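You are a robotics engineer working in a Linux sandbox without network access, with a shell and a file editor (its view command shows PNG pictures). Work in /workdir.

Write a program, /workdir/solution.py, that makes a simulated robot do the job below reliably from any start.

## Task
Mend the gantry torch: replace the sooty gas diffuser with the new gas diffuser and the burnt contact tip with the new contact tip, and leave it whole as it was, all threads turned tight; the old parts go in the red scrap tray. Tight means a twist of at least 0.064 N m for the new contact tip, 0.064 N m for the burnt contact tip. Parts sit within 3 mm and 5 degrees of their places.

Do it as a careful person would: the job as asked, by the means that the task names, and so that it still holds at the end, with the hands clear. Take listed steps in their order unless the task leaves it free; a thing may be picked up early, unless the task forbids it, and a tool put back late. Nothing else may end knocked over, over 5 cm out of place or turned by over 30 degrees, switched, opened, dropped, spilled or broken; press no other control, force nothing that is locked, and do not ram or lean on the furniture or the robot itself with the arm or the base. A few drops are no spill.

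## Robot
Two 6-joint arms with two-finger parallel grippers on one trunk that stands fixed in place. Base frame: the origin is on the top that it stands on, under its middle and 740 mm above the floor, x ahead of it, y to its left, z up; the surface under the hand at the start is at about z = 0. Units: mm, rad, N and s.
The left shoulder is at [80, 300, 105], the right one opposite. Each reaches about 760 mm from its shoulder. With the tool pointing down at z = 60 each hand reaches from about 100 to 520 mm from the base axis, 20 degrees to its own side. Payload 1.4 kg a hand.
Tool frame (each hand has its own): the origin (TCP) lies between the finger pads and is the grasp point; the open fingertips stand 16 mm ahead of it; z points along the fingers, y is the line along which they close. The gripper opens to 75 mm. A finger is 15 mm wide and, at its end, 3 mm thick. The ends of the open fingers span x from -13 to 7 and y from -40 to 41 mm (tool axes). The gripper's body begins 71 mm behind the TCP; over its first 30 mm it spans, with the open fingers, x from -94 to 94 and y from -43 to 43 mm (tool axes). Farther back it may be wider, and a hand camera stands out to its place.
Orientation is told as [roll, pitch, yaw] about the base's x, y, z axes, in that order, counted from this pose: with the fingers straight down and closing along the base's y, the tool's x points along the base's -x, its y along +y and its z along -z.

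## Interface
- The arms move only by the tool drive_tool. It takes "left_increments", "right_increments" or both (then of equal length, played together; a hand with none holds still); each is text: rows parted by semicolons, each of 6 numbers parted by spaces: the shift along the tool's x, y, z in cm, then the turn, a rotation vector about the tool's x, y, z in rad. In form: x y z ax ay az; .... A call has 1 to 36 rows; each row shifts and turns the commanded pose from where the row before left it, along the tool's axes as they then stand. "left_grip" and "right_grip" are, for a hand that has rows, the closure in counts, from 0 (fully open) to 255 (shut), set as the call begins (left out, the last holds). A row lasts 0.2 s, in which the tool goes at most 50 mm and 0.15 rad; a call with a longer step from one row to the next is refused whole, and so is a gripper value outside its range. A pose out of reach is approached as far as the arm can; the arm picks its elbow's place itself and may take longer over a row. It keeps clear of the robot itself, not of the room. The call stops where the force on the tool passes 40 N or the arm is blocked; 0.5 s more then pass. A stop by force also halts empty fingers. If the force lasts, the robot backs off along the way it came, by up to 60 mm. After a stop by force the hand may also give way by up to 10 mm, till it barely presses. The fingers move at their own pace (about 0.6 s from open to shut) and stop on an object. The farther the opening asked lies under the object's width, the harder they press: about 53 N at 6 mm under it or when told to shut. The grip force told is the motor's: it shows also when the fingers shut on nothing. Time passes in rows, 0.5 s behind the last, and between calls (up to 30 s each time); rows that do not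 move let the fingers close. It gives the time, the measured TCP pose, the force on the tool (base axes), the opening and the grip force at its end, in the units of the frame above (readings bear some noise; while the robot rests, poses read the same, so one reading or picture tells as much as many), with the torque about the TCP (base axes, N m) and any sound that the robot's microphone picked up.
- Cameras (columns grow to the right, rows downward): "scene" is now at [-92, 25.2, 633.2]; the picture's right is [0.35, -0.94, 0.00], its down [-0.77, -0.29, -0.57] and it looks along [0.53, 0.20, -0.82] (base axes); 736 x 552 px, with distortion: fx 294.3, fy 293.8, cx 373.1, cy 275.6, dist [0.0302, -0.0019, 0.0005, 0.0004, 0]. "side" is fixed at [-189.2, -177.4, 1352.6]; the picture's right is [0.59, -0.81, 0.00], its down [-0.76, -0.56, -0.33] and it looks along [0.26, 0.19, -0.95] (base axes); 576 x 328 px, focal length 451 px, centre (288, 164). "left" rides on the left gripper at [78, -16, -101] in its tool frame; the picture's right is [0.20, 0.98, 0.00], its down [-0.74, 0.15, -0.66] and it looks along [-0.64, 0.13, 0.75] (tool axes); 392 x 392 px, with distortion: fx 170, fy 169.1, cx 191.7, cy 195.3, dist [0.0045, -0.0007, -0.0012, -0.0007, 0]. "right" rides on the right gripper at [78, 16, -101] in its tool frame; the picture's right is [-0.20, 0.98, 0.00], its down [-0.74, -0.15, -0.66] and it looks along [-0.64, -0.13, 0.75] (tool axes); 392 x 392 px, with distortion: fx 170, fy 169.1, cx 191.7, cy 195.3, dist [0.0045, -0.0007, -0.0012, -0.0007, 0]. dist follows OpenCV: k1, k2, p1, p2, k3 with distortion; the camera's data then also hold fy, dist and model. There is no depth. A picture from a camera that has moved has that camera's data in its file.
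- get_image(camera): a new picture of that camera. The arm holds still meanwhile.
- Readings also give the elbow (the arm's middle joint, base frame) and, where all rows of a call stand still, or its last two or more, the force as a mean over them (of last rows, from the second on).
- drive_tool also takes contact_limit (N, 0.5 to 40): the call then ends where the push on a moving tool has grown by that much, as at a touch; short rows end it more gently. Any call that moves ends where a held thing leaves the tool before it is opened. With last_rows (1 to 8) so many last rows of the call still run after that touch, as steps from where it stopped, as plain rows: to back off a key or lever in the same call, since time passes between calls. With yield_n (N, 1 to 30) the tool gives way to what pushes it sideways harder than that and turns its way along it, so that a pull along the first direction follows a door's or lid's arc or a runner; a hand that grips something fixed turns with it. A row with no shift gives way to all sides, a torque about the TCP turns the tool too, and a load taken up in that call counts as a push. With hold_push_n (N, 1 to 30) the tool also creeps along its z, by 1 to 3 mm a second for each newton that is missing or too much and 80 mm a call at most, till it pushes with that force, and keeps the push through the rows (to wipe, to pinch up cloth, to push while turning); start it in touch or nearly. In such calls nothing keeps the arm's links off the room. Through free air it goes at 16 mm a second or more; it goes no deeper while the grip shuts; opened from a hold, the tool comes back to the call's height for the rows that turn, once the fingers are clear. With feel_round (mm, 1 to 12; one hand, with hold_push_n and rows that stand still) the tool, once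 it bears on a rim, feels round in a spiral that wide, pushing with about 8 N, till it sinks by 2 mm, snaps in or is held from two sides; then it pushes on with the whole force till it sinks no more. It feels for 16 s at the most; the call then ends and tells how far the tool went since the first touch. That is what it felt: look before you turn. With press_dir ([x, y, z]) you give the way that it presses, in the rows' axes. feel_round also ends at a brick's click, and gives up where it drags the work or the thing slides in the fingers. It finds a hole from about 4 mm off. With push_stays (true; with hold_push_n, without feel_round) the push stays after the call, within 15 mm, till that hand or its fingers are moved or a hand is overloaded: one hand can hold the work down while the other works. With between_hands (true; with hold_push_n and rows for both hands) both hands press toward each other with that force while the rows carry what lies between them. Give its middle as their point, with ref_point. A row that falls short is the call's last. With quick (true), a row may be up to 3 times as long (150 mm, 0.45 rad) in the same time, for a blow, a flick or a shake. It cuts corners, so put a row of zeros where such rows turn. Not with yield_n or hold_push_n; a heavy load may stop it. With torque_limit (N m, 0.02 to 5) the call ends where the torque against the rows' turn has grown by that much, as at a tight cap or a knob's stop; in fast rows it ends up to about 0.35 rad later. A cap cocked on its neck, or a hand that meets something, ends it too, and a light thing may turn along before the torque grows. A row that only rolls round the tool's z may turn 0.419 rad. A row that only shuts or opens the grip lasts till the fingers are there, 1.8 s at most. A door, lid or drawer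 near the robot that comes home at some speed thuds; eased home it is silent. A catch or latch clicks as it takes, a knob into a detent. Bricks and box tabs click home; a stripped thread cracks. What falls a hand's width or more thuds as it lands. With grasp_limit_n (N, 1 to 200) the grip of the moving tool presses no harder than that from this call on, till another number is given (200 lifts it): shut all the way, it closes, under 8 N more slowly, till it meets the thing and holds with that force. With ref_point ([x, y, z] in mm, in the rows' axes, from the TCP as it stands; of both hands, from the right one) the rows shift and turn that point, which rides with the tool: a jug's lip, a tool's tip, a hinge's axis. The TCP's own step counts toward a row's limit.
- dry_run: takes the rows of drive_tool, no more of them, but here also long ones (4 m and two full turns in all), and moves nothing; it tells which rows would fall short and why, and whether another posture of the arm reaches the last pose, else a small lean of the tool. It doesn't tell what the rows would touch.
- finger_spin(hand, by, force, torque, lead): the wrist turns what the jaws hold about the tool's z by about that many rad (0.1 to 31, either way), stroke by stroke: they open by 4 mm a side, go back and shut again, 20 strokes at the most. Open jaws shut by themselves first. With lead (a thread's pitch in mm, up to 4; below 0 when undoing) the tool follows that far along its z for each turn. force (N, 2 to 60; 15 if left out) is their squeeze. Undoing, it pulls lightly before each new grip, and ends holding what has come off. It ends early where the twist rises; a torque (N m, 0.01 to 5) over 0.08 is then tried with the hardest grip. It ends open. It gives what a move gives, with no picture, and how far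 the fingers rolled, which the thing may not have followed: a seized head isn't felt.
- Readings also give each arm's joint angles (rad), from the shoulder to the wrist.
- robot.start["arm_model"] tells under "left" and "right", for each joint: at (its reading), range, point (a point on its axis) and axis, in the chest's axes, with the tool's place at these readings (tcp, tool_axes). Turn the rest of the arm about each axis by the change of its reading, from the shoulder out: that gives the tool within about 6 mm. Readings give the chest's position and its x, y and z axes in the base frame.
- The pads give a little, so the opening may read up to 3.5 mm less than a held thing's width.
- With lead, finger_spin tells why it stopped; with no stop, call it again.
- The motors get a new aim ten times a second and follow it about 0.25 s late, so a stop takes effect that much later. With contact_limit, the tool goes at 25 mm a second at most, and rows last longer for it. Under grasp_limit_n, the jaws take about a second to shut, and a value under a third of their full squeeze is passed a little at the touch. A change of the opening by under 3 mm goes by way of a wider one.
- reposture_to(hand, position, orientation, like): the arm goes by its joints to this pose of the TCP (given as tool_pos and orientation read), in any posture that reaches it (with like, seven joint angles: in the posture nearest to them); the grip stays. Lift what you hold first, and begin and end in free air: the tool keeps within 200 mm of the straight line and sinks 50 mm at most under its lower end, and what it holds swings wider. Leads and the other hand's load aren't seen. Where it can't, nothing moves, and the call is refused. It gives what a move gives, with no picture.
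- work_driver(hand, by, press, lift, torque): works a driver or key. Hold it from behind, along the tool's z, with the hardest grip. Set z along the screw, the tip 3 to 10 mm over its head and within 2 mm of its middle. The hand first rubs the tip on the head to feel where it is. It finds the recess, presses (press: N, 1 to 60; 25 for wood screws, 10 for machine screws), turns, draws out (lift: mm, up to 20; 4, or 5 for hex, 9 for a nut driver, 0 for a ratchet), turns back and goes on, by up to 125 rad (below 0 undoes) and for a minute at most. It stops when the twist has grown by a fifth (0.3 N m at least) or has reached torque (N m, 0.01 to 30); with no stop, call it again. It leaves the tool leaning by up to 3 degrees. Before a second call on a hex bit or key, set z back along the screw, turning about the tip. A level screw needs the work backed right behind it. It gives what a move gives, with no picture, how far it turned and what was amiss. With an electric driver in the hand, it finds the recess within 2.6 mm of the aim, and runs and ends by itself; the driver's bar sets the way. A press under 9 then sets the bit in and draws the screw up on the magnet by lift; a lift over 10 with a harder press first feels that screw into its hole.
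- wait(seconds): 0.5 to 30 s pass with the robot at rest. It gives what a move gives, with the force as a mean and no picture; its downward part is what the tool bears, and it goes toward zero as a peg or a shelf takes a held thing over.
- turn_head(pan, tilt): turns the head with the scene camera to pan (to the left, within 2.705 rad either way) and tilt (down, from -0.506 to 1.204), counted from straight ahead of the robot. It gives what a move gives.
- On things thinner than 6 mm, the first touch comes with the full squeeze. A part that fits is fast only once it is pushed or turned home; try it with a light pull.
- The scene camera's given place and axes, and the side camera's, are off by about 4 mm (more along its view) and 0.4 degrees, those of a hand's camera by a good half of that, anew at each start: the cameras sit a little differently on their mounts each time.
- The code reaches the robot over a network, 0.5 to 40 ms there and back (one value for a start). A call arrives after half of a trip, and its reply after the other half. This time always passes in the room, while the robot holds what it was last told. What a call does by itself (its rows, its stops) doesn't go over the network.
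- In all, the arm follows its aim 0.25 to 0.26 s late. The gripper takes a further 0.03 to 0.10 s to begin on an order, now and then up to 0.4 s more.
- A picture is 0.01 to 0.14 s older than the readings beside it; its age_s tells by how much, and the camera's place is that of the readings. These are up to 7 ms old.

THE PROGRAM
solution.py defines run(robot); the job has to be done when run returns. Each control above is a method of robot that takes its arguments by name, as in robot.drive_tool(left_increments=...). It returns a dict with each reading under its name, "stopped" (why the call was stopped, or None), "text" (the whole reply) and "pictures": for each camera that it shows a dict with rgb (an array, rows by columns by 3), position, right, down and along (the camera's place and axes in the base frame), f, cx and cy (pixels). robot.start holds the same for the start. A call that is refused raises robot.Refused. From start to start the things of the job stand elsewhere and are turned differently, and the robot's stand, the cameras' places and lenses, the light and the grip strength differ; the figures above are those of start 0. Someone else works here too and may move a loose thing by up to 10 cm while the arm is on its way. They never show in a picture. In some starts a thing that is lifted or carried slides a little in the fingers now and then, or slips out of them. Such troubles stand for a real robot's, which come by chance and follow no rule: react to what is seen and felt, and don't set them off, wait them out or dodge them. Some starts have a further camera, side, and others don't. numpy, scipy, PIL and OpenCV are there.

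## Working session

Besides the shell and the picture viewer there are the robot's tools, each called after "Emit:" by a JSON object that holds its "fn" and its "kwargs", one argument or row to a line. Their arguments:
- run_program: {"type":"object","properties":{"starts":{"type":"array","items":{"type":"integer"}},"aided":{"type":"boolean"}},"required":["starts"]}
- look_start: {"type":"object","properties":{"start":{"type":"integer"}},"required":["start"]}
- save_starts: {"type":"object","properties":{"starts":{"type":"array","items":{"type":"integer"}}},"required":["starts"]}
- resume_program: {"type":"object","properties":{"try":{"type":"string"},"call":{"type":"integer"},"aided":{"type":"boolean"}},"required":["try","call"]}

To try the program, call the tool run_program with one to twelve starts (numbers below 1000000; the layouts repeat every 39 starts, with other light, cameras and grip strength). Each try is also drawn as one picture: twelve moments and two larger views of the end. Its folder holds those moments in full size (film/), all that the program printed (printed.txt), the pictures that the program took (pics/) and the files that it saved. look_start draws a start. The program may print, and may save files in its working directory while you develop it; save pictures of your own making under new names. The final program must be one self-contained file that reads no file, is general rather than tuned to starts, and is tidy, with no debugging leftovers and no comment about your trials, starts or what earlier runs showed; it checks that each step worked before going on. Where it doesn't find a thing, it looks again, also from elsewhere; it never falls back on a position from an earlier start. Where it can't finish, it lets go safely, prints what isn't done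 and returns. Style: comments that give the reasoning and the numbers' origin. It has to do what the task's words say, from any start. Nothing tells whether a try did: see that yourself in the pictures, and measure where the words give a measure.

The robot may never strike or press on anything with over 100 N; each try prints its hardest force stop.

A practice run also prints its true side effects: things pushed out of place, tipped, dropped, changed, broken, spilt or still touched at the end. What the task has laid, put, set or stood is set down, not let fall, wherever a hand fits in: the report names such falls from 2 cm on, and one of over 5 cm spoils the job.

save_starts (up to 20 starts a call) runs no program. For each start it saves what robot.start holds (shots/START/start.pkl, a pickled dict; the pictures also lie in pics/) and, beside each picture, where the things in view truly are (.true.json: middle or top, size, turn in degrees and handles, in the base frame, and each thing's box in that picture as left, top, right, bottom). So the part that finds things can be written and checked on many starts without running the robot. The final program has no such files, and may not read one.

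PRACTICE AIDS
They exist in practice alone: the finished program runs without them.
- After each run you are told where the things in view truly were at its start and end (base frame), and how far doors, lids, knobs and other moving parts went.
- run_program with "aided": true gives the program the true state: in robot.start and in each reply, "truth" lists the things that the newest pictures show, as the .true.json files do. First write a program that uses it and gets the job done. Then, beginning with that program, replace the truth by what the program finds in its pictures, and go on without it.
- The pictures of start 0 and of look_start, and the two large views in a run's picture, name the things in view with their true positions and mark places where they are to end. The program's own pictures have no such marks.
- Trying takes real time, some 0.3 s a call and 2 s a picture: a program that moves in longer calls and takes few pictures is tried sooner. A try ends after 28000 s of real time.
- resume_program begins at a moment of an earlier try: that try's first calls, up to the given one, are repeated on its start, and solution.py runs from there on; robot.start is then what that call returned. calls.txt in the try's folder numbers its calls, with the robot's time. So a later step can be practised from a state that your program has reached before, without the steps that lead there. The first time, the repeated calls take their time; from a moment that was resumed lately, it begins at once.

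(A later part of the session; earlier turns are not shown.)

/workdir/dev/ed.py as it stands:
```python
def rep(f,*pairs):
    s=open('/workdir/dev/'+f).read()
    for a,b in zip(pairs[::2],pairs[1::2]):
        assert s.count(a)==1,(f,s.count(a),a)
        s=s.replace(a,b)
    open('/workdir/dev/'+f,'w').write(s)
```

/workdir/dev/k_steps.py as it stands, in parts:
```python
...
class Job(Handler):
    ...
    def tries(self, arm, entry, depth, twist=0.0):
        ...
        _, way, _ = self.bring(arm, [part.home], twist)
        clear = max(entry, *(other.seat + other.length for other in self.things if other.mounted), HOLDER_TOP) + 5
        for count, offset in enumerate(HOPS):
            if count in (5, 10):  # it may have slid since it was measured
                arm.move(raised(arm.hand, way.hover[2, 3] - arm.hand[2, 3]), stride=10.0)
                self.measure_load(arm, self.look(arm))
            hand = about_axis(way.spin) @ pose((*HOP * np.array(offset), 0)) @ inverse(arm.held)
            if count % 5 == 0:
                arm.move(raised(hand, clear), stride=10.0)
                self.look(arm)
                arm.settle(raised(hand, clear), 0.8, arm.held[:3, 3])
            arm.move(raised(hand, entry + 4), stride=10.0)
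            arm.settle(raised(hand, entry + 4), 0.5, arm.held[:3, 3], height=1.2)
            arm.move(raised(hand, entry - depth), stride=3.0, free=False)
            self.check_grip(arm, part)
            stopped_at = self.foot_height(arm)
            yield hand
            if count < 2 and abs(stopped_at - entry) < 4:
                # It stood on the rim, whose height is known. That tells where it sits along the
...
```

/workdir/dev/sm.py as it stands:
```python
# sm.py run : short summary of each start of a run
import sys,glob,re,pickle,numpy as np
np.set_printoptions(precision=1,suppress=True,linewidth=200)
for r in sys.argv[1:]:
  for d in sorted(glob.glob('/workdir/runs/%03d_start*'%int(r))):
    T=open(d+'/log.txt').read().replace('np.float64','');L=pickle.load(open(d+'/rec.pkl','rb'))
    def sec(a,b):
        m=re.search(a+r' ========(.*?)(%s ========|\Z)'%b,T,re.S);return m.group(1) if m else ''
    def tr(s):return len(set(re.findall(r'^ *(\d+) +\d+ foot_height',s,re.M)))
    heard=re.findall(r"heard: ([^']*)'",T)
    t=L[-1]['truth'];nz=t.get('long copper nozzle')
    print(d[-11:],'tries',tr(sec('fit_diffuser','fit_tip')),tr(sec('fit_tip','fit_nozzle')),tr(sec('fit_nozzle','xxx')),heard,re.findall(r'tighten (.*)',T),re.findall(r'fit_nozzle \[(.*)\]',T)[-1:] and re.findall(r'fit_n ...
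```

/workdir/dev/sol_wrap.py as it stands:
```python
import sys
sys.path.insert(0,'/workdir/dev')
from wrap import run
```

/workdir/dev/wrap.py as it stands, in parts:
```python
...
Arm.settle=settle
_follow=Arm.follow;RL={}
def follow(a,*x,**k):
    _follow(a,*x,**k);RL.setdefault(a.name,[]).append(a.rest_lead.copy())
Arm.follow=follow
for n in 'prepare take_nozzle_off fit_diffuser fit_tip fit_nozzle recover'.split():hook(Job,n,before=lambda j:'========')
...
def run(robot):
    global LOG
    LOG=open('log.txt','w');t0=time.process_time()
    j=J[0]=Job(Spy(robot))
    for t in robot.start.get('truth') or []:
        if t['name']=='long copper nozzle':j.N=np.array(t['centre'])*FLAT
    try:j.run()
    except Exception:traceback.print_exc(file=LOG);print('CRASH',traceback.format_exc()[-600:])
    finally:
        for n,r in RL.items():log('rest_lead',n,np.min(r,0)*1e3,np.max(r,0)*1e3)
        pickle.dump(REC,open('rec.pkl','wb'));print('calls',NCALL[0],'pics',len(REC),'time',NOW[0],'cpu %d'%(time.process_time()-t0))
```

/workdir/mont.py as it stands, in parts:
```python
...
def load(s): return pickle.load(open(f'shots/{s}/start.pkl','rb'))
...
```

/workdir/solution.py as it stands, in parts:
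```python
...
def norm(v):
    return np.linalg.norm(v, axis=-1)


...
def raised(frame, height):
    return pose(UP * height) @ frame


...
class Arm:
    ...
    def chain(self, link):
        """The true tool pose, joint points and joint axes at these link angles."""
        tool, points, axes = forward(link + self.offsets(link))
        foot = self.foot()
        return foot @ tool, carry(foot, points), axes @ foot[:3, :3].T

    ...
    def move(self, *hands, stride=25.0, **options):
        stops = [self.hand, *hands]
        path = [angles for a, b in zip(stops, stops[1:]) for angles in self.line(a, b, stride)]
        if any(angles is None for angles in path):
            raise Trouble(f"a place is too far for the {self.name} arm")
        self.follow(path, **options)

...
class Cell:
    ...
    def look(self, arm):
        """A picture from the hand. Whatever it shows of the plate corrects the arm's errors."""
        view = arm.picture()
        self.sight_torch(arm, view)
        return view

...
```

View /workdir/pics/s.png

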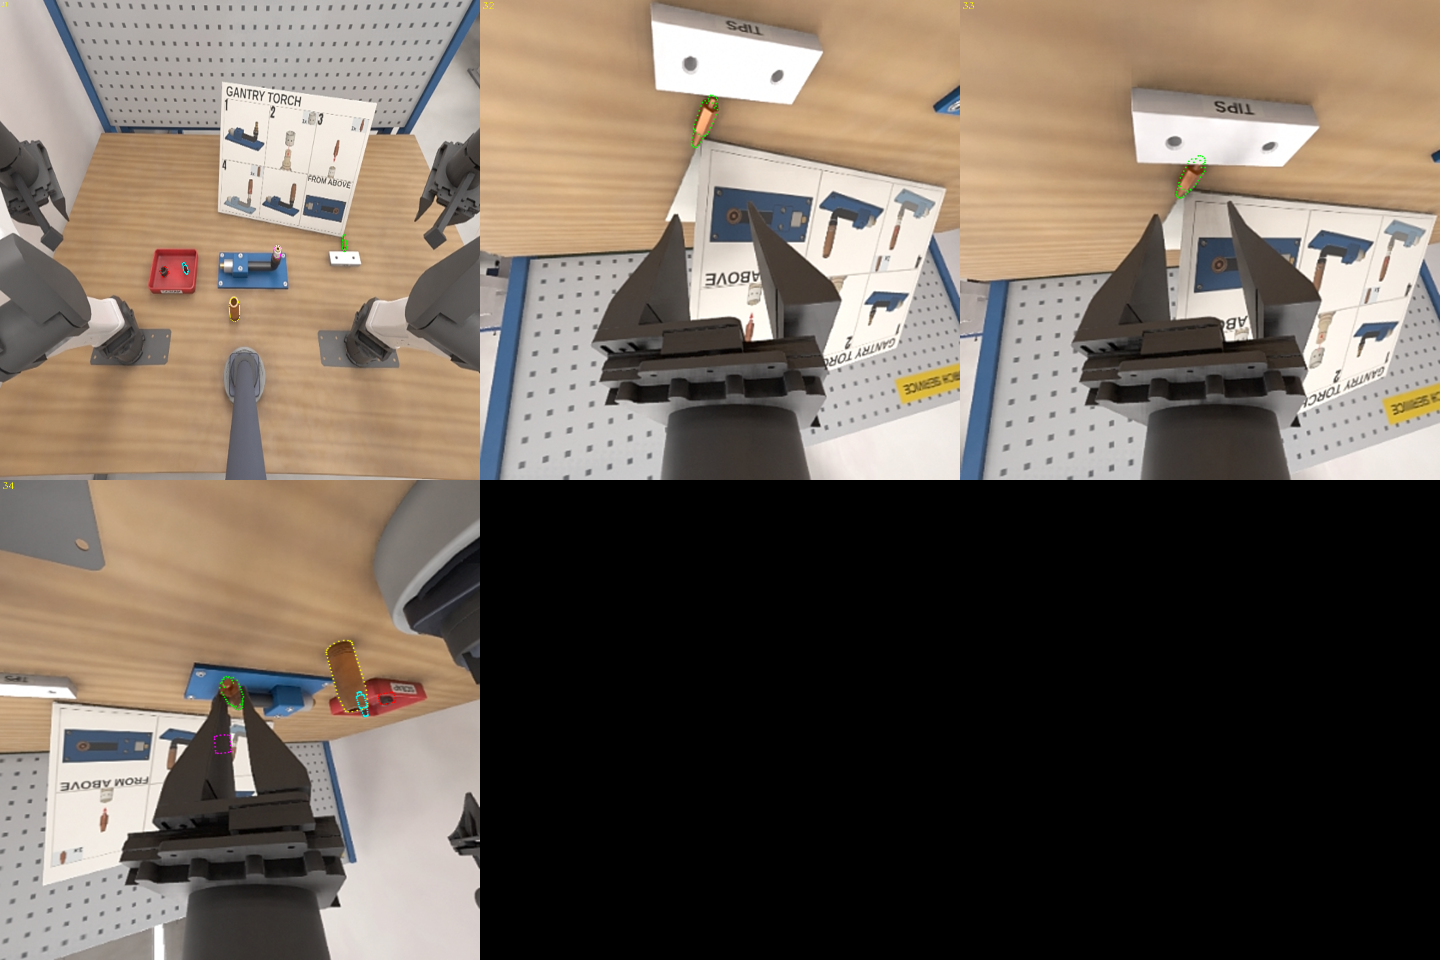

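```bash
cd /workdir/runs; grep -h "rest_lead" 060_*/log.txt 05[2-6]_*/log.txt | awk '{$1="";$2="";print}' | head -70; grep -v "dry:" 060_start322/log.txt | sed -n '1,/fit_nozzle ====/p' | cut -c1-200 | grep -v "sees" | head -150
```

```text
  rest_lead right [-10.5 -16.7 -5.6 -21.2 -2.5 -8.1] [ 4. 5.1 22.3 1.8 13.8 18.2]
  rest_lead left [ -4.6 -4.6 -14.5 -5.8 -3.8 -3. ] [ 4.2 7.5 -1.8 4.4 1.8 4.2]
  rest_lead right [ -2.9 -9.3 -8.2 -11.1 -7.3 -6.8] [5.7 7. 3.1 2.7 3.4 9.8]
  rest_lead left [-2. -1.3 -2.7 -0.6 -2.6 -0.7] [0.2 2.4 0.1 2.3 2. 3.7]
  rest_lead right [ -7.3 -2.8 -13.7 -30.3 -3.8 -6.2] [ 5. 7.8 -2.7 5.9 4.9 1.6]
  rest_lead left [ -2.6 -12.5 -14.8 -18.7 -10.3 -7.4] [ 9.3 10.8 1.1 8.1 2.2 5.1]
  rest_lead right [ -3.9 -7.7 -14.2 -23.7 -14.6 -20.8] [34.1 15.1 2.5 2.8 4.2 2.5]
  rest_lead left [ -3.9 -6.1 -15.3 -2.5 -7.7 -6.3] [ 4.2 10. -1.5 6.9 0.5 1.7]
  rest_lead right [-2. -9.7 -5.9 -7.9 -5.3 -7.3] [7.1 4.6 2.5 2.1 1.4 1.7]
  rest_lead left [ -4.9 -28.2 -7.6 -22.8 -12.9 -20.5] [23.5 3.4 26.7 1.4 6. 6.1]
  rest_lead right [ -4.1 -6.5 -22.6 -8.4 -8.1 -9.2] [12.8 13.5 0.3 9.6 3.9 6.9]
  rest_lead left [ -4.5 -12. -17.1 -24.1 -2.2 -3.5] [ 1.7 4.3 -0.7 13.3 2. 6.6]
  rest_lead right [ -2. -7.3 -13.8 -19.1 -3.7 -10.8] [ 5.4 7.7 6.5 4.6 6.1 -0.1]
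  rest_lead left [-2.7 -7.6 -3.5 -6.7 -0.7 -0. ] [1.4 4.5 0.9 0. 3.8 1.3]
  rest_lead right [-21.8 -11.9 -14.1 -5.3 -1. -3.9] [ 3.4 6.2 -0.5 9.7 8.6 17. ]
  rest_lead left [ -5.2 -6.2 -19.9 -0.2 -2.8 -2.7] [-0.1 6.2 -2.4 10.7 2.9 4.9]
  rest_lead right [-13.6 -15.1 -5.5 -6.5 -2.1 -0.7] [ 0.8 4.3 4.2 3.1 2.6 18. ]
  rest_lead left [ -4.4 -7.3 -7.7 -13. -2.9 -3.1] [3.2 5.2 8.3 2.2 1.4 6.9]
  rest_lead right [ -8.5 -11.7 -14.9 -15.2 -2.7 -7.5] [ 3.6 5. 12.8 4.7 6.6 9.3]
  rest_lead left [ 0. -10.2 -5.5 -5. -2.1 -3.6] [ 5.4 4.4 2.1 0.5 -0.3 0.4]
  rest_lead right [-1.2 -1.1 -6.5 -1.1 -0.2 -0.6] [1. 3.9 1.2 3.4 3.5 0.7]
  rest_lead left [ -2.1 -13.6 -3.9 -27.6 -7.1 -11.1] [13.8 6.3 23.5 1.5 1.7 2.2]
  rest_lead right [-4.6 -8.5 -4.5 -3.7 0. -2.8] [-0.5 4.2 2.3 3.8 4.3 3.6]
  rest_lead left [ -8.7 -6.1 -10.6 -6.8 -1.8 -4.4] [ 3.1 7.1 -0.1 6. 3.7 2.7]
  rest_lead right [ -2.9 -11.5 -25.5 -7.4 -12. -14. ] [16.6 4.1 1.9 14.9 2.8 3.5]
  rest_lead left [-16.4 -10.4 -8.4 -8.1 -1.5 -1.3] [ 1.8 3.7 7.8 2.6 6.5 12. ]
  rest_lead right [-21. -0.2 -16. -3.3 -2.4 -2.6] [ 2.1 8.1 0.9 12.3 6.9 27.3]
  rest_lead left [ -3.6 -17.3 -7.7 -12.8 -4.2 -7.5] [2. 3.6 6.7 1.8 3.6 4. ]
  rest_lead right [ -3.3 -19.9 -15. -15. -7.1 -19.3] [16.5 6.8 21.2 4.9 3.5 2.3]
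  rest_lead left [ -4.6 -10.6 -11. -3.6 -6.3 -2.2] [6.2 5.9 2.6 7.7 1.5 7.3]
  rest_lead right [-24.8 -18.3 -8.4 -17.9 -1.2 -4.2] [ 4.3 4.4 14.6 3.8 16.9 30.8]
  rest_lead left [ -4.7 -18. -7.1 -7.1 -2.8 -3.2] [6. 6.9 4. 2. 1.9 3.5]
  rest_lead right [ 0.4 -8. -19.4 -8.9 -7.4 -16. ] [14.7 14.2 0.9 7.4 1. 2.7]
  rest_lead left [ -9.9 -18.6 -2.6 -5.5 -5.4 -3.3] [ 3.6 3.5 14.2 6.1 2.4 11.9]
  rest_lead right [-10.4 -6.2 -16.1 -12.1 -4.9 -7.6] [ 6.4 10.9 1.9 4.5 2.9 6.9]
  rest_lead left [ -6. -12.5 -6.7 -11. 0.3 -4.4] [ 2.2 4.5 13.9 3.9 4.3 4.1]
  rest_lead right [ -1.1 -16.3 -2.5 -14.4 -3.7 -2.4] [3. 2.3 4.7 1.3 0.7 3.4]
  rest_lead left [ -1.8 -26.6 -11.3 -8.5 -12. -23.6] [29.7 7. 21.6 9.5 1.2 3.6]
  rest_lead right [ -1.3 -10.8 -5.4 -10.2 -0.8 -4.1] [2.1 3.3 0.3 2.2 3.8 2.8]
  rest_lead left [ -5.7 -7.8 -13.6 -7.1 -2.1 -6.1] [11.7 4.7 1.6 4.3 8.8 8.7]
  rest_lead right [-17.3 -19.1 -6.8 -25.8 -2.7 -6.1] [ 2.7 7.2 20.2 3.3 15.2 13.7]
  rest_lead left [-2. -9.9 -3.5 -3.5 -1.9 -1.3] [ 3.8 4.7 -0.6 4.5 0.9 2.5]
  rest_lead right [-17.5 -12.5 -16.9 -16. -4.3 -6.3] [ 4.1 7. 2.7 6.7 8.5 14.7]
  rest_lead left [-10.3 -16. -24. -2.1 -2.7 -8. ] [ 5.9 15.1 1.6 11.9 2.9 5.8]
  rest_lead right [ -3.4 -6.6 -21.7 -7.5 -4.1 -7.7] [5.3 7.9 0.5 5.9 3.5 3. ]
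  rest_lead left [ -4.1 -15.2 -17.2 -1.4 -3.9 -3.4] [ 4.2 4.5 0.7 14.2 0.9 6.3]
  rest_lead right [-14. -11.4 -5.4 -20.8 -3.7 -1.7] [ 0.7 4.4 22.6 0.9 5.5 11.4]
  rest_lead left [-2.9 -2.1 -4.7 -2.2 -1.9 -2.1] [ 1.3 3.6 -0.3 3.5 2.5 5.2]
  rest_lead right [ -1. -4.7 -6.7 -40.9 -16.9 -34.5] [50.8 22.7 27.1 3.4 2.5 1.3]
  rest_lead left [ -1.6 -12.2 -8.3 -2.6 -4.9 -2.7] [3.2 2.8 2.3 4.7 2.8 2.4]
  rest_lead right [ -2.7 -11.2 -12.9 -13.4 -9.7 -6.4] [5. 7.3 4.4 6.8 1.2 1.4]
  rest_lead left [-3.5 1.9 -7.4 -0.1 -0.8 1.8] [-0.7 4.4 -0.8 2.6 2.7 5.2]
  rest_lead right [-12.5 -8.1 -14.1 -9.2 -2.6 -2.8] [ 7.7 9.3 1.8 4.7 9.6 10.3]
  rest_lead left [ -5.4 -15.4 -16. -6. -7.3 -4.8] [4.2 5.6 8.2 4.7 2.6 7.1]
  rest_lead right [ -0.6 -2.3 -13.2 -9.4 -3.2 -7.9] [ 6.5 5.5 -1.1 6. 1.6 -0.1]
  rest_lead left [-13.3 -6.7 -43.3 -8.2 -1.5 -5.3] [ 0.8 14.2 0. 25.2 6.5 9.9]
  rest_lead right [ -6. -18.2 -4.9 -7.9 -7.7 -6.3] [4.9 4.3 5.8 1.9 2.6 6.6]
  rest_lead left [-2. 1.7 -5.8 -0.2 -1.7 -0.8] [ 1.6 4.3 -2.4 3.8 1.1 4. ]
  rest_lead right [-14.9 -8.2 -4.9 -10.6 -2.9 -5.5] [ 4.1 5. 8.1 1.6 8.5 10.6]
  rest_lead left [ 1. -9.3 -6.4 -1.4 -3.4 -4.4] [4.9 5.1 0.2 4.4 0.8 0.3]
  rest_lead right [-11. -17.1 -11.9 -1.5 -7.1 -7.8] [ 6.8 4.5 9.7 22.3 4.3 7.9]
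  rest_lead left [-3.4 1.4 -4.7 -1.8 -2.2 -3. ] [2.3 4.4 3.6 2.7 1.3 5.6]
  rest_lead right [-18. -18.6 -17.4 -3.5 -5.8 -6. ] [ 7.4 11. 1.8 8.4 20.1 3. ]
  rest_lead left [-10.8 -8.4 -18. -6.2 -4.5 -3.6] [ 3.1 11. 0.1 13.4 5.6 5.6]
  rest_lead right [-10.8 -6.7 -13.9 -15.6 -4.6 -2.9] [0.9 9.4 9.9 6.1 5. 9.2]
  rest_lead left [ -1. -16.5 -3.6 -0.6 -1.7 -4. ] [4.5 4.7 1.2 4.9 1.8 1.3]
  rest_lead right [-22.1 -21.4 -4.5 -20. -2.1 -6.5] [ 1.5 8.7 23.8 1.8 9.7 12.3]
  rest_lead left [-2. 0.1 -5. 0.7 -0.8 -0.1] [-0.9 2.7 -2. 2.5 1.4 2.4]
  rest_lead right [ -2.5 -14.2 -8.5 -9.1 -1.7 -3.2] [1.8 4.4 0.8 4.3 3.1 2. ]
  rest_lead left [ -6.4 -12.2 -9.8 -14.1 -2.1 -3.3] [ 2.6 10.4 7.8 1.8 3.2 13.6]
   0    0 prepare ========
   8   14 survey #0
  11   21 sight_torch #1 True r [-64.1 -26.6 215.2] h62 l0.34 o74.9 sd0.8
  14   26 sight_torch #2 True r [-69.   37.3 175.8] h15 l0.32 o74.9 sd0.4
  18   37 sight_torch #3 True r [ -1.9  54.7 149.8] h119 l0.44 o74.9 sd0.5
  24   52 sight_torch #4 True l [-64.  129.1 213.5] h-57 l0.33 o74.9 sd0.7
  27   58 sight_torch #5 True l [-50.4  55.5 176.9] h0 l0.45 o74.9 sd0.3
  31   67 sight_torch #6 True l [ 12.2 104.2 149.5] h-104 l0.31 o74.9 sd0.2
  31   67 take_nozzle_off ========
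  34   73 survey #7
  37   81 approach nozzle cost6 op45 arc0 r [ -1.5  -3.4 222.2] h60 l0.41 o46.0
  38   81 sight_torch #8 True r [ -2.5  -2.5 222.7] h60 l0.42 o46.0 sd0.3
  45   95 shut_on r [ -2.1  -3.5 123. ] h60 l0.42 o27.6 F[0.9 2.4 0.8]
  46   98    !! drive_tool ['heard: pop'] None
  46   98 lift r [ -2.6  -6.1 215.9] h59 l0.41 o27.6
  47   98 sight_torch #9 True r [ -2.7  -6.  216. ] h59 l0.41 o27.6 sd0.3 load err [-0.9 -1.7  0.9]
  47   98 measure_load [ 0.6  0.3  3.1  0.4 -0.2 -0. ] 68 -> err [-0.6 -1.2  3.9]
  47   98 foot_height [ -1.2  -2.4 160.9] F[ 0.5 -0.3 -2. ]
  47   98 holder_bare False 0.36
  50  102 sight_torch #10 True r [-126.8   66.   121.3] h60 l0.39 o27.6 sd0.4 load err [ 0.5 -0.6  4.3]
  50  102 measure_load [ 0.4  0.  -0.6  0.2 -0.2  0. ] 82 -> err [ 0.7 -0.4  3.7]
  50  102 bring r [-126.8   66.   121.3] h60 l0.39 o27.6 goal [-121.    68.7    0. ]
  52  107 let_go r [-120.6   63.9   59.4] h59 l0.42 o27.6 foot [-117.7   67.9    3.9] F[-1.1  1.5  4.7]
  55  112 search nozzle
  59  122 survey #11
  59  122 scrap ======== burnt contact tip
  60  122 survey #12
  63  132 approach burnt contact tip cost32 op28 arc5 l [ -1.8   2.5 169.2] h-90 l0.28 o28.0
  64  132 sight_torch #13 True l [ -3.3   2.4 168.6] h-90 l0.28 o28.0 sd0.4
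  72  146 shut_on l [  0.9   3.1 120.7] h-89 l0.29 o11.1 F[ 1.  -1.3  0.4]
  74  151 swing_back l [ -1.2   2.  121.1] h-30 l0.28 o11.1 tw 
  79  161 shut_on l [  0.3   3.2 120.8] h-89 l0.27 o10.8 F[ 1.9 -3.   0.8]
  81  165 swing_back l [ -1.9   2.1 120.8] h-30 l0.28 o10.8 tw 
  90  181 shut_on l [  0.3   3.6 122.3] h-91 l0.28 o10.9 F[ 0.6 -0.1  0.9]
  92  186 swing_back l [ -1.8   2.6 122.2] h-30 l0.28 o10.9 tw 
  98  198 shut_on l [  0.7   3.5 122.9] h-90 l0.28 o10.6 F[-0.6  0.4  0.1]
 100  202 swing_back l [ -2.2   2.  123.1] h-30 l0.28 o10.6 tw 
 103  207 sight_torch #14 True l [ -0.1   2.7 123.9] h-89 l0.29 o27.7 sd0.3
 106  213 shut_on l [  0.8   3.5 121.6] h-90 l0.28 o10.8 F[-1.8  0.4 -0.2]
 108  217 swing_back l [ -2.4   2.1 121.8] h-30 l0.28 o10.8 tw 
 113  227 shut_on l [ -0.5   2.7 123. ] h-91 l0.28 o10.9 F[-1.4  2.7  0.1]
 115  232 swing_back l [ -2.1   2.2 123.2] h-30 l0.29 o10.9 tw 
 120  242 shut_on l [  0.6   3.3 121.7] h-89 l0.28 o10.8 F[ 0.2 -1.5  0.2]
 122  247 swing_back l [ -1.8   2.  122.1] h-30 l0.28 o10.8 tw 
 129  260 shut_on l [  1.    2.5 123. ] h-90 l0.28 o10.6 F[-1.4  0.5  0.4]
 131  265 swing_back l [ -1.3   1.3 123.3] h-30 l0.29 o10.6 tw 
 134  269 sight_torch #15 True l [ -0.2   3.1 123.9] h-89 l0.28 o27.5 sd0.3
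 136  274 shut_on l [  0.2   3.8 123.3] h-90 l0.28 o10.7 F[-1.3  1.6  0.1]
 138  278 swing_back l [ -2.5   2.6 123.2] h-30 l0.28 o10.7 tw 
 142  287 shut_on l [  0.3   3.4 122.7] h-89 l0.28 o11.0 F[ 2.3 -2.8  0.1]
 144  291 swing_back l [ -2.2   2.1 122.9] h-30 l0.29 o11.0 tw 
 149  302 shut_on l [  0.9   3.2 122.5] h-88 l0.28 o10.5 F[ 0.7 -2.1  0. ]
 151  306 swing_back l [ -2.3   1.3 122.7] h-30 l0.29 o10.5 tw 
 159  321 shut_on l [  0.5   4.2 122.6] h-89 l0.27 o11.0 F[ 0.1 -0.8 -0.1]
 161  326 swing_back l [ -2.1   2.8 123. ] h-30 l0.28 o10.6 tw 
 164  330 sight_torch #16 True l [  0.4   2.8 124.6] h-89 l0.28 o27.8 sd0.3
 168  337 shut_on l [  0.6   3.3 123.5] h-91 l0.28 o10.8 F[-1.1  1.5  0.3]
 170  342 swing_back l [ -1.7   2.  123.5] h-30 l0.28 o10.8 tw 
 176  354 shut_on l [ -0.    2.7 122.4] h-90 l0.27 o10.8 F[ 1.4 -1.3 -0.2]
 178  358 swing_back l [ -1.6   1.8 122.5] h-30 l0.28 o10.8 tw 
 184  370 shut_on l [  0.5   3.1 124.4] h-90 l0.29 o10.8 F[ 0.2 -0.2  0.4]
 187  376 holds_fast True rose -0.0 l [ -1.1   2.4 124.4] h-30 l0.28 o10.8
 188  378 swing_back l [ -1.1   2.5 124.4] h-30 l0.27 o10.8 tw 
 195  391 shut_on l [  0.9   3.3 123.9] h-89 l0.28 o10.8 F[-0.2  0.   0.3]
 198  398 holds_fast True rose -0.1 l [ -2.2   1.7 124.1] h-30 l0.27 o10.8
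 199  399 swing_back l [ -2.    2.  124.3] h-30 l0.27 o10.8 tw 
 202  404 sight_torch #17 True l [  0.    3.3 124.5] h-89 l0.28 o27.6 sd0.3
 205  409 shut_on l [ -0.4   2.9 124.6] h-90 l0.28 o10.8 F[-1.   1.2  0.5]
 208  416 holds_fast True rose -0.2 l [ -1.2   2.5 124.5] h-30 l0.27 o10.8
 209  417 swing_back l [ -1.8   2.1 124.6] h-30 l0.27 o10.8 tw 
 218  434 shut_on l [  0.3   2.7 124.3] h-90 l0.28 o10.9 F[-1.7  2.3 -0.6]
 221  440 holds_fast True rose -0.1 l [ -1.4   1.9 124.5] h-30 l0.26 o10.9
 222  441 swing_back l [ -2.3   1.3 124.7] h-30 l0.26 o10.9 tw 
 227  452 shut_on l [  0.7   3.6 124.5] h-90 l0.28 o10.6 F[ 0.3 -0.4 -0.4]
 230  458 holds_fast True rose -0.4 l [ -2.2   1.8 124.3] h-30 l0.27 o10.6
 231  460 swing_back l [ -2.3   1.8 124.5] h-30 l0.26 o10.6 tw 
 236  470 shut_on l [ -0.1   2.5 124.6] h-90 l0.28 o10.9 F[-0.8  1.  -0.2]
 239  477 holds_fast True rose 0.1 l [ -1.8   1.5 124.9] h-30 l0.27 o10.9
 240  478 swing_back l [ -1.9   1.4 124.8] h-30 l0.27 o10.9 tw 
 243  483 sight_torch #18 True l [ -0.7   3.8 124.8] h-89 l0.28 o28.0 sd0.3
 245  487 shut_on l [  0.5   3.2 124.9] h-90 l0.28 o10.8 F[-0.9  2.3  0. ]
 248  494 holds_fast True rose 0.1 l [ -1.3   2.2 124.9] h-30 l0.26 o10.8
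 249  495 swing_back l [ -1.5   2.  124.8] h-30 l0.26 o10.8 tw 
 256  508 shut_on l [  0.6   3.3 125.1] h-90 l0.29 o11.0 F[ 0.3 -1.7  0.6]
 259  515 holds_fast True rose -0.5 l [ -1.2   2.1 124.8] h-30 l0.26 o11.0
 260  516 swing_back l [ -1.5   1.9 125.5] h-30 l0.27 o11.0 tw 
 265  527 shut_on l [ -0.6   3.6 123.8] h-90 l0.27 o10.8 F[ 1.2 -0.1  0.6]
 268  533 holds_fast True rose -0.3 l [ -2.5   2.6 123.8] h-30 l0.26 o11.0
 269  535 swing_back l [ -3.5   2.  124.2] h-30 l0.26 o10.6 tw 
 273  543 shut_on l [ -0.3   2.4 125. ] h-90 l0.28 o10.7 F[ 1.6 -2.9  1.5]
 276  550 holds_fast True rose -0.2 l [ -2.5   1.2 124.9] h-30 l0.27 o10.7
 277  551 swing_back l [ -2.6   1.3 125.3] h-30 l0.27 o10.7 tw 
 280  556 sight_torch #19 True l [  0.1   2.7 126.6] h-89 l0.28 o27.7 sd0.3
 283  562 shut_on l [ -0.3   2.8 124.9] h-89 l0.28 o10.9 F[ 0.4 -1.3 -0.5]
 286  568 holds_fast False rose 7.1 l [ -3.4   2.  131.9] h-30 l0.27 o10.9
 287  570 lift l [ -2.9   2.5 169.3] h-29 l0.28 o10.9
 290  576 sight_torch #20 False l [-14.7 331.4 108.6] h14 l0.29 o10.9 sd3.2 load err [ 0.2 -0.9  2.2]
 290  576 measure_load [ 0.5  0.2  0.9 -0.2 -0.1  0. ] 26 -> err [ 0.6 -0.5  3.1]
 290  576 bring l [-14.7 331.4 108.6] h14 l0.29 o10.9 goal [ -7.7 331.3   4. ]
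 292  581 let_go l [-12.7 329.4  33.1] h14 l0.26 o10.9 foot [ -9.9 330.5   7.1] F[ 1.7 -1.6  5.4]
 296  586 sight_torch #21 False l [-12.5 331.1 112.7] h14 l0.28 o23.8 sd3.2
 296  586 check_scrapped 0.78
 296  586 scrap ======== sooty gas diffuser
 299  590 survey #22
 302  599 approach sooty gas diffuser cost12 op38 arc0 l [ -2.3   1.7 146.5] h-45 l0.28 o37.8
 303  599 sight_torch #23 True l [ -2.7   1.7 146.6] h-45 l0.28 o37.8 sd0.2
 307  607 shut_on l [-2.9  1.4 98.1] h-46 l0.28 o19.0 F[ 2.  -0.3  0.8]
 308  610 lift l [ -3.5   0.4 148.7] h-45 l0.29 o19.0
 311  614 sight_torch #24 True l [-12.3 269.8 102.4] h0 l0.29 o19.0 sd0.7 load err [-0.2 -0.3  0.3]
 311  614 measure_load [ 0.2  0.   0.9  0.   0.  -0. ] 28 -> err [-0.  -0.2  1.2]
 311  614 bring l [-12.3 269.8 102.4] h0 l0.29 o19.0 goal [ -8.  271.1   4. ]
 313  619 let_go l [-13.1 271.3  23.3] h0 l0.27 o19.0 foot [-10.1 271.4   5. ] F[ 0.2 -0.5  3.8]
 317  625 sight_torch #25 True l [-13.4 271.9  99. ] h0 l0.28 o33.3 sd0.6
 317  625 check_scrapped 0.72
 317  625 fit_diffuser ========
 320  630 survey #26
 320  630 TROUBLE forced
 324  642 approach new gas diffuser cost13 op29 arc0 l [ 66.9 115.7  94.5] h89 l0.25 o29.1
 325  642 sight_torch #27 True l [ 67.6 116.   94.2] h89 l0.25 o29.1 sd0.4
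 327  644 sight_torch #28 True l [ 64.7 117.6  45.5] h90 l0.25 o29.1 sd0.3
 331  652 shut_on l [ 65.1 116.7  20.6] h90 l0.25 o19.3 F[-0.3 -0.5  0.6]
 332  654 lift l [ 63.8 117.1  92.2] h90 l0.25 o19.3
 335  661 sight_torch #29 False l [-201.2  -56.9   92.6] h15 l0.24 o19.3 sd1.1 load err [ 0.4  0.  -0.1]
 335  661 measure_load [-0.4  0.5 -2.6  0.  -0.   0. ] 24 -> err [-0.1  0.4 -2.7]
 335  661 bring l [-201.2  -56.9   92.6] h15 l0.24 o19.3 goal [-194.9  -56.9    0. ]
 337  666 let_go l [-195.3  -59.4   21.9] h14 l0.25 o19.3 foot [-196.2  -59.1   -1.4] F[ 0.5 -0.2  0.6]
 346  689 approach new gas diffuser cost12 op38 arc0 r [-197.8  -60.2  100.2] h45 l0.30 o37.7
 347  689 sight_torch #30 True r [-198.8  -59.2  100.9] h45 l0.31 o37.7 sd0.7
 349  692 sight_torch #31 False r [-197.3  -61.5   46.3] h44 l0.28 o37.7 sd1.1
 352  698 shut_on r [-197.8  -62.6   19.5] h45 l0.28 o19.3 F[-0.6  1.  -0.4]
 353  701 lift r [-198.   -64.4   94. ] h45 l0.29 o19.3
 356  705 sight_torch #32 True r [ -2.4  -5.3 145.6] h44 l0.28 o19.3 sd0.2 load err [0.2 0.3 0.1]
 356  705 measure_load [ 0.1 -0.1  0.7 -0.   0.   0. ] 25 -> err [0.4 0.3 0.8]
 356  705 bring r [ -2.4  -5.3 145.6] h44 l0.28 o19.3 goal [ 0.  0. 79.]
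 358  707 sight_torch #33 True r [ -1.7  -3.8 125.3] h44 l0.28 o19.3 sd0.2 load err [ 0.1 -0.2  0.5]
 367  721 foot_height [ 0.1 -0.  93.8] F[0.5 1.  0.9]
 367  721 foot_height [ 0.1 -0.  93.8] F[0.5 1.  0.9]
 368  724 foot_height [-0.  -0.1 79.9] F[1.7 1.9 4. ]
 368  724 let_go r [-2.8 -2.7 98.6] h45 l0.28 o19.3 foot [-0.  -0.1 79.9] F[1.7 1.9 4. ]
 372  729 sight_torch #34 True r [ -1.5  -4.7 149.9] h45 l0.28 o33.0 sd0.2
 372  729 check_on_torch 0.68
 372  729 fit_tip ========
 375  735 survey #35
 375  735 TROUBLE forced
 378  744 approach new contact tip cost3 op29 arc0 r [-20.3 -97.2 100.2] h-44 l0.50 o29.2
 379  744 sight_torch #36 True r [-18.4 -97.3 100.4] h-44 l0.50 o29.2 sd0.3
 381  746 sight_torch #37 True r [-20.2 -94.5  68.1] h-45 l0.50 o29.2 sd0.2
 384  753 shut_on r [-21.8 -95.   28.2] h-45 l0.50 o10.7 F[-1.9 -0.8  0.5]
 385  755 lift r [-20.6 -95.1 102.9] h-45 l0.50 o10.7
 388  758 sight_torch #38 True r [-115.6  -84.2  105.1] h-29 l0.49 o10.7 sd0.3 load err [-0.  -0.7 -0.6]
```

```bash
cd /workdir/dev && cat > e.py <<'EOF'
from ed import rep
rep('k_steps.py','''                arm.move(raised(hand, clear), stride=10.0)
                self.look(arm)
''','''                arm.move(raised(hand, clear + 7), stride=10.0)  # untrimmed, a move may end so much too low
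                self.look(arm)
''')
rep('wrap.py','''    _follow(a,*x,**k);RL.setdefault(a.name,[]).append(a.rest_lead.copy())
''','''    l0=a.link.copy();_follow(a,*x,**k);RL.setdefault(a.name,[]).append(a.rest_lead.copy())
    MISS.append(dict(n=NCALL[0],arm=a.name,free=k.get('free',True),site='>'.join([s.name for s in traceback.extract_stack()[:-1] if 'k_' in s.filename][2:]),miss=(a.chain(x[0][-1])[0]-a.hand)[:3,3],short=x[0][-1]-a.link,rest=a.rest_lead.copy(),lead=a.lead.copy(),start=l0,link=a.link.copy(),command=a.command.copy(),text=a.reply['text']))
''','_follow=Arm.follow;RL={}','_follow=Arm.follow;RL={};MISS=[]',"pickle.dump(REC,open('rec.pkl','wb'));","pickle.dump(MISS,open('miss.pkl','wb'));pickle.dump(REC,open('rec.pkl','wb'));")
EOF
python3 e.py; cp sol_wrap.py ../solution.py
```

```text
(no output)
```

Emit:
{"fn": "run_program", "kwargs": {
  "starts": [160,322,320,323],
  "aided": true
}}

```text
start 160: the program ran to its end; ended at 956 s after 447 calls; force stops 0; side effects: none; picture: runs/061_start160/film.png
truly, at the start (base frame, mm): new gas diffuser middle [200.0, -356.0, 10.0], turned -46.0 degrees; new contact tip middle [169.0, -131.0, 6.0], turned -56.0 degrees; long copper nozzle middle [280.0, -140.0, 103.0], turned -90.0 degrees; scrap top [270.0, 160.0, 4.0], turned -90.0 degrees; red scrap tray middle [270.0, 160.0, 16.0], turned -90.0 degrees; leaflet middle [464.0, -97.0, 133.0], turned -94.0 degrees
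truly, at the end (base frame, mm): new gas diffuser middle [280.0, -140.0, 89.0], turned -46.0 degrees; new contact tip middle [280.0, -140.0, 117.0], turned -152.0 degrees; long copper nozzle middle [280.0, -140.0, 103.0], turned -89.0 degrees; sooty gas diffuser middle [273.0, 159.0, 14.0], turned -60.0 degrees; burnt contact tip middle [271.0, 129.0, 27.0], turned -121.0 degrees; scrap top [270.0, 160.0, 4.0], turned -90.0 degrees; red scrap tray middle [270.0, 160.0, 16.0], turned -90.0 degrees; leaflet middle [464.0, -97.0, 133.0], turned -94.0 degrees
The torch is mended.
calls 447 pics 50 time 955.6 cpu 18

start 322: the program ran to its end; ended at 1158 s after 590 calls; force stops 0; side effects: none; picture: runs/061_start322/film.png
truly, at the start (base frame, mm): new gas diffuser middle [346.0, 76.0, 10.0], turned 73.0 degrees; new contact tip middle [256.0, -132.0, 23.0], turned 15.0 degrees; long copper nozzle middle [280.0, -40.0, 103.0], turned -90.0 degrees; burnt contact tip middle [280.0, -40.0, 117.0], turned -90.0 degrees; scrap top [270.0, 260.0, 4.0], turned -90.0 degrees; red scrap tray middle [270.0, 260.0, 16.0], turned -90.0 degrees; leaflet middle [520.0, 88.0, 133.0], turned -93.0 degrees
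truly, at the end (base frame, mm): new gas diffuser middle [280.0, -40.0, 89.0], turned 60.0 degrees; new contact tip middle [280.0, -40.0, 117.0], turned 24.0 degrees; long copper nozzle middle [280.0, -40.0, 103.0], turned -90.0 degrees; sooty gas diffuser middle [269.0, 230.0, 14.0], turned -45.0 degrees; burnt contact tip middle [267.0, 290.0, 27.0], turned 14.0 degrees; scrap top [270.0, 260.0, 4.0], turned -90.0 degrees; red scrap tray middle [270.0, 260.0, 16.0], turned -90.0 degrees
The torch is mended.
calls 590 pics 51 time 1157.6 cpu 16

start 320: the program ran to its end; ended at 951 s after 447 calls; force stops 0; side effects: none; picture: runs/061_start320/film.png
truly, at the start (base frame, mm): new gas diffuser middle [223.0, -197.0, 10.0], turned 116.0 degrees; new contact tip middle [354.0, -201.0, 6.0], turned 83.0 degrees; long copper nozzle middle [280.0, 10.0, 103.0], turned -90.0 degrees; burnt contact tip middle [280.0, 10.0, 117.0], turned -90.0 degrees; scrap top [270.0, 310.0, 4.0], turned -90.0 degrees; red scrap tray middle [270.0, 310.0, 16.0], turned -90.0 degrees; leaflet middle [497.0, 66.0, 133.0], turned -78.0 degrees
truly, at the end (base frame, mm): new gas diffuser middle [280.0, 10.0, 89.0], turned 160.0 degrees; new contact tip middle [280.0, 10.0, 117.0], turned 120.0 degrees; long copper nozzle middle [280.0, 10.0, 103.0], turned -93.0 degrees; sooty gas diffuser middle [271.0, 282.0, 14.0], turned -30.0 degrees; burnt contact tip middle [270.0, 342.0, 27.0], turned 30.0 degrees; scrap top [271.0, 310.0, 4.0], turned -90.0 degrees; red scrap tray middle [271.0, 310.0, 16.0], turned -90.0 degrees
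The torch is mended.
calls 447 pics 48 time 950.5 cpu 15

start 323: the program ran to its end; ended at 955 s after 453 calls; force stops 0; side effects: none; picture: runs/061_start323/film.png
truly, at the start (base frame, mm): new gas diffuser middle [147.0, 128.0, 10.0], turned 130.0 degrees; new contact tip middle [188.0, 23.0, 31.0], turned 29.0 degrees; long copper nozzle middle [230.0, 60.0, 103.0], turned -90.0 degrees; burnt contact tip middle [230.0, 60.0, 117.0], turned -90.0 degrees; scrap top [220.0, 360.0, 4.0], turned -90.0 degrees; red scrap tray middle [220.0, 360.0, 16.0], turned -90.0 degrees; leaflet middle [433.0, 59.0, 133.0], turned -79.0 degrees
truly, at the end (base frame, mm): new contact tip middle [230.0, 60.0, 117.0], turned 79.0 degrees; long copper nozzle middle [230.0, 60.0, 103.0], turned -91.0 degrees; sooty gas diffuser middle [218.0, 335.0, 14.0], turned 30.0 degrees; burnt contact tip middle [214.0, 392.0, 27.0], turned 75.0 degrees; scrap top [220.0, 360.0, 4.0], turned -90.0 degrees; red scrap tray middle [220.0, 360.0, 16.0], turned -90.0 degrees; leaflet middle [433.0, 59.0, 133.0], turned -79.0 degrees
The torch is mended.
calls 453 pics 48 time 954.8 cpu 16
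```

```bash
cd /workdir/dev; cp solution_v4.py ../solution.py; python3 sm.py 61; cat > t40.py <<'EOF'
import pickle,glob,sys,numpy as np
np.set_printoptions(precision=0,suppress=True,linewidth=200,formatter={'float':lambda x:'%4.0f'%x})
S={}
for d in sorted(glob.glob('../runs/%03d_start*'%int(sys.argv[1]))):
    M=pickle.load(open(d+'/miss.pkl','rb'))
    for m in M:
        if m['free'] and 'settle' not in m['site']:S.setdefault('>'.join(m['site'].split('>')[-2:]),[]).append(np.linalg.norm(m['miss']))
    if len(sys.argv)>2 and sys.argv[2] in d:
        for i,m in enumerate(M):
            if m['site'].endswith(('park','travel')) or i%25==0:print(m['n'],m['arm'][0],m['site'][-40:].ljust(40),m['miss'],m['rest']*1e3,m['lead']*1e3)
for k,v in S.items():print(k.ljust(30),len(v),'%.1f %.1f %.1f'%tuple(np.percentile(v,[50,90,100])))
EOF
python3 t40.py 61 322
```

```text
61_start160 tries 2 1 2 ['pop', 'snap'] ['[0.0, 0.26] friction 0.03'] 0.5 (-89.0, 1) ['no hand gets at the new contact tip'] oor 0 dry 0 settle 1
61_start320 tries 2 1 2 ['pop', 'snap'] ['[(0.06), (0.24)] friction 0.04'] -0.4 (-93.0, 0) [] oor 0 dry 0 settle 3
61_start322 tries 2 1 2 ['pop', 'snap'] ['[-0.03, 0.18] friction 0.03'] -0.3 (-90.0, 0) [] oor 0 dry 0 settle 3
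61_start323 tries 2 1 2 ['pop', 'snap'] ['[0.06, -0.01, 0.12, 0.16, 0.09, 0.0, 0.13, 0.18] friction 0.03'] -0.7 (-91.0, 0) [] oor 0 dry 0 settle 2
1 r prepare>set_up>move                      [   2   -0   -1] [  -1    4   -1   -1    2    2] [  12   20   19   19   21   18]
10 r epare>calibrate>vantage><genexpr>>travel [   4   -4    0] [  -1    2   -0    0   -5   -1] [  10   18   18   20   21   20]
13 r epare>calibrate>vantage><genexpr>>travel [   0    0    1] [  -2    3   -3    2   -3    0] [  10   19   19   20   20   19]
17 r epare>calibrate>vantage><genexpr>>travel [   2    2    1] [  -2    4   -5    1   -1    0] [  10   19   20   19   21   19]
21 r prepare>calibrate>park                   [   3    5    2] [  -0    5   -9    3    2    1] [   9   19   19   20   19   19]
23 l epare>calibrate>vantage><genexpr>>travel [   1    0    4] [   3    4   -8    4    2   -1] [  13   17   19   22   18   17]
26 l epare>calibrate>vantage><genexpr>>travel [  -1    1   -1] [   3    2   -4    2    0   -2] [  13   16   18   23   18   17]
30 l epare>calibrate>vantage><genexpr>>travel [  -1   -1   -0] [   2    2   -4    2    0   -2] [  13   17   18   23   18   17]
33 l take_nozzle_off>locate>survey>park       [   1    0   -1] [   1    4   -4    1    0   -0] [  12   16   18   22   18   18]
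37 r take_nozzle_off>take_off>approach>travel [  -1   -1   -2] [   0    2   -5    0    1    0] [   9   18   17   21   19   19]
46 r take_nozzle_off>put_aside>bring>travel   [   0    2    7] [   1   -4   -6   -4   -3   -0] [   9   21   17   22   21   19]
55 r take_nozzle_off>search>survey>park       [   1   -4   -3] [   2   -1   -8   -4   -2    0] [   8   19   17   24   22   17]
60 l <lambda>>scrap>unscrew>approach>travel   [   2    0   -2] [   2    7   -7    3    1    0] [  12   17   19   21   18   17]
63 l mbda>>scrap>unscrew>grip_on_torch>settle [  -0   -1    6] [   1   -0   -6   -1   -1    0] [  11   20   20   23   18   17]
96 l <lambda>>scrap>unscrew>swing_back>move   [  -0    1    1] [   2   -7   -0    3   -2   -3] [  11   27   18   26   16   17]
130 l <lambda>>scrap>unscrew>swing_back>move   [   2    2   -0] [   3   -3   -3    2   -1   -7] [  12   29   20   27   18   18]
163 l <lambda>>scrap>unscrew>move              [   0   -1    1] [   4   -1   -7    4    0   -6] [  13   29   19   27   17   18]
197 l <lambda>>scrap>unscrew>holds_fast        [  -1   -0    0] [   5   -0   -9    4    1   -9] [  13   29   18   26   17   17]
230 l lambda>>scrap>unscrew>grip_on_torch>move [   0   -1    1] [   6    1   -9    5    1  -11] [  14   29   18   26   17   18]
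262 l mbda>>scrap>unscrew>grip_on_torch>settle [   0    0    0] [  10    2  -10    6    1  -12] [  14   28   20   26   17   17]
290 l <lambda>>scrap>bring>travel              [   7   -1   -3] [  10    4  -13    2    2  -12] [  14   26   18   27   17   16]
296 l <lambda>>scrap>set_down>let_go>move      [   2   -1   -2] [  12    8  -19    1    2  -14] [  13   25   18   27   17   15]
299 l <lambda>>scrap>locate>survey>park        [   5   -1   -6] [   8   10  -16   -2    3  -11] [  11   24   17   26   17   13]
303 l <lambda>>scrap>take_off>approach>travel  [  -1    3    2] [   9    8  -16    1    3  -10] [  11   23   17   25   17   13]
315 l <lambda>>scrap>bring>travel              [   3    2   -5] [  13    5  -19    2    1  -14] [  13   26   16   25   16   14]
324 l fit_diffuser>locate>survey>park          [   5   -1   -2] [  10   12  -20   -1    2  -12] [  12   23   16   25   16   12]
328 l t_diffuser>fetch>pick_up>approach>travel [  -2    5    2] [  13    8  -17    1    2  -12] [  11   22   15   25   15   12]
338 l fit_diffuser>fetch>pick_up>settle        [   0    1   -1] [  14    5  -16    4    2  -15] [  12   21   15   23   15   14]
344 l fit_diffuser>slide_on>tries>bring>travel [  -2    4   -1] [  15    1  -13    4    2  -15] [  12   20   14   23   15   14]
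368 l fit_tip>locate>survey>park               [  10    0   -1] [  12    4  -10    1    4  -10] [  11   24   16   25   15   14]
372 r fit_tip>fetch>pick_up>approach>travel    [  -4   -0   -0] [   5   -2   -7   -1   -2   -3] [   9   18   18   23   22   16]
374 r fit_tip>fetch>pick_up>move               [  -2   -1    1] [   5   -4   -6    2   -2   -4] [   9   17   18   22   22   16]
383 r fit_tip>start_thread>tries>bring>travel  [   1    1   -2] [   5   -2   -5    4   -1   -2] [   9   18   19   20   22   17]
403 r fit_tip>park                             [  -1   -1   -0] [   2   -3   -4    5   -2   -3] [  10   19   17   20   22   17]
406 r fit_tip>tighten>approach>travel          [   2   -3   -1] [  -1   -2   -5    7   -1   -1] [   9   19   17   19   22   18]
409 r fit_tip>tighten>twist_at>move            [  -0    1    1] [  -1   -5   -4    5   -0   -0] [   9   20   17   20   22   19]
443 r fit_tip>tighten>move                     [  -1    1   -1] [   6   -0   -5    1   -1   -4] [  10   22   18   20   23   19]
479 r fit_tip>tighten>move                     [  -2    2   -1] [  13   -1   -5    1    2   -5] [   9   23   19   21   24   17]
508 r fit_tip>tighten>twist_at>move            [  -1    0   -1] [  17   -4   -5   -1    0   -8] [   9   22   18   20   23   17]
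538 r fit_nozzle>locate>survey>park            [  -1    4   -3] [  22    0   -5   -0   -1  -12] [   8   26   21   21   22   18]
543 r fit_nozzle>fetch>pick_up>approach>travel [   3    4    1] [  20    4   -8   -0   -1  -10] [   8   25   19   21   22   17]
547 r fit_nozzle>fetch>pick_up>move            [   1    0    1] [  19    3  -10   -2   -1  -10] [   9   24   18   22   22   17]
555 r fit_nozzle>slide_on>tries>bring>travel   [  -1    2    7] [  20    3  -12   -3   -1   -9] [   9   25   17   20   22   17]
569 r fit_nozzle>park                          [  -3    1   -5] [  18   -1   -5   -7   -1   -9] [  10   28   19   26   22   16]
572 r fit_nozzle>press_home>approach>travel    [  -1   -2    0] [  17    0   -7   -3   -0   -9] [   9   27   19   25   21   16]
582 r fit_nozzle>press_home>move               [  -0    1  -21] [  18    1   -6   -2   -0  -11] [   9   27   20   24   21   16]
588 r finish>scrap>locate>survey>park          [   1    3   -2] [  19   -1    1   -3    3  -12] [   8   26   19   24   20   15]
set_up>move                    8 2.6 2.8 2.9
prepare>set_up                 8 1.2 1.4 1.4
>travel                        24 2.7 4.6 8.0
calibrate>park                 4 3.7 5.6 6.3
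survey>park                    28 4.0 8.4 11.2
approach>travel                33 2.8 4.6 6.0
grip_on_torch>move             127 1.0 2.8 7.5
bring>travel                   25 5.1 7.6 8.6
set_down>move                  13 4.0 7.3 10.4
let_go>move                    29 3.0 4.7 8.1
swing_back>move                111 1.1 2.4 5.6
pick_up>move                   36 1.9 3.3 5.3
tries>move                     24 2.2 4.1 8.7
fetch>park                     1 2.7 2.7 2.7
fit_tip>park                   4 2.4 6.0 7.2
tighten>move                   8 2.2 3.6 5.2
fit_nozzle>park                4 5.4 9.2 10.7
```

```bash
cd /workdir/dev; sed -n 198,204p ../runs/056_start160/calls.txt | cut -c1-100; sed -n 230,236p ../runs/056_start160/calls.txt | cut -c1-100; cat > probe_res.py <<'EOF'
# development only: takes up from a moment at which the old parts are scrapped and the arms parked
from wrap import *
import wrap
def run(robot):
    r=dict(robot.wait(seconds=1));r['pictures']={n:robot.get_image(camera=n)['pictures'][n] for n in('left','right')};r['truth']=None
    class R:
        start=r;Refused=robot.Refused
        def __getattr__(s,n):return getattr(robot,n)
    su=Cell.set_up
    def set_up(j):
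        for p in j.nozzle,j.old_tip,j.old_diffuser:p.mounted,p.frame=False,None
        m=Arm.move;Arm.move=lambda *a,**k:None
        try:su(j)
        finally:Arm.move=m
    Cell.set_up=set_up
    wrap.run(R())
EOF
printf "import sys\nsys.path.insert(0,'/workdir/dev')\nfrom probe_res import run\n" > ../solution.py
```

```text
198 441.0 s dry_run
199 446.5 s drive_tool
200 446.5 s get_image
201 446.7 s dry_run
202 452.2 s drive_tool
203 452.9 s dry_run
204 453.0 s dry_run
230 454.0 s dry_run
231 454.0 s dry_run
232 454.0 s dry_run
233 456.0 s wait
234 456.1 s get_image
235 457.3 s dry_run
236 457.4 s dry_run
```

Emit:
{"fn": "resume_program", "kwargs": {
  "try": "056_start160",
  "call": 233,
  "aided": true
}}

```text
start 160: the program ran to its end; ended at 866 s after 174 calls; force stops 0; side effects: none; picture: runs/062_start160/film.png
truly, at the start (base frame, mm): new gas diffuser middle [200.0, -356.0, 10.0], turned -46.0 degrees; new contact tip middle [169.0, -131.0, 6.0], turned -56.0 degrees; long copper nozzle middle [280.0, -140.0, 103.0], turned -90.0 degrees; scrap top [270.0, 160.0, 4.0], turned -90.0 degrees; red scrap tray middle [270.0, 160.0, 16.0], turned -90.0 degrees; leaflet middle [464.0, -97.0, 133.0], turned -94.0 degrees
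truly, at the end (base frame, mm): new gas diffuser middle [131.0, -393.0, 10.0], turned -42.0 degrees; new contact tip middle [169.0, -131.0, 6.0], turned -56.0 degrees; long copper nozzle middle [154.0, 25.0, 38.0], turned -91.0 degrees; sooty gas diffuser middle [269.0, 156.0, 14.0], turned -60.0 degrees; burnt contact tip middle [269.0, 128.0, 27.0], turned 0.0 degrees; scrap top [270.0, 160.0, 4.0], turned -90.0 degrees; red scrap tray middle [270.0, 160.0, 16.0], turned -90.0 degrees; leaflet middle [464.0, -97.0, 133.0], turned -94.0 degrees
Trouble in the step 'find the torch, the tray and the new parts': the right hand's camera gets no good view of the plate
Trouble in the step 'find the torch, the tray and the new parts': the right hand's camera gets no good view of the plate
Trouble in the step 'find the torch, the tray and the new parts': the right hand's camera gets no good view of the plate
Trouble in the step 'find the torch, the tray and the new parts': the right hand's camera gets no good view of the plate
Trouble in the step 'find the torch, the tray and the new parts': the right hand's camera gets no good view of the plate
Trouble in the step 'find the torch, the tray and the new parts': the right hand's camera gets no good view of the plate
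Not done: find the torch, the tray and the new parts; take the nozzle off; put the burnt contact tip in the scrap tray; put the sooty gas diffuser in the scrap tray; fit the new gas diffuser; screw the new contact tip in tight; put the nozzle back on; check the scrap and take the hands clear
calls 171 pics 43 time 865.9 cpu 12
```

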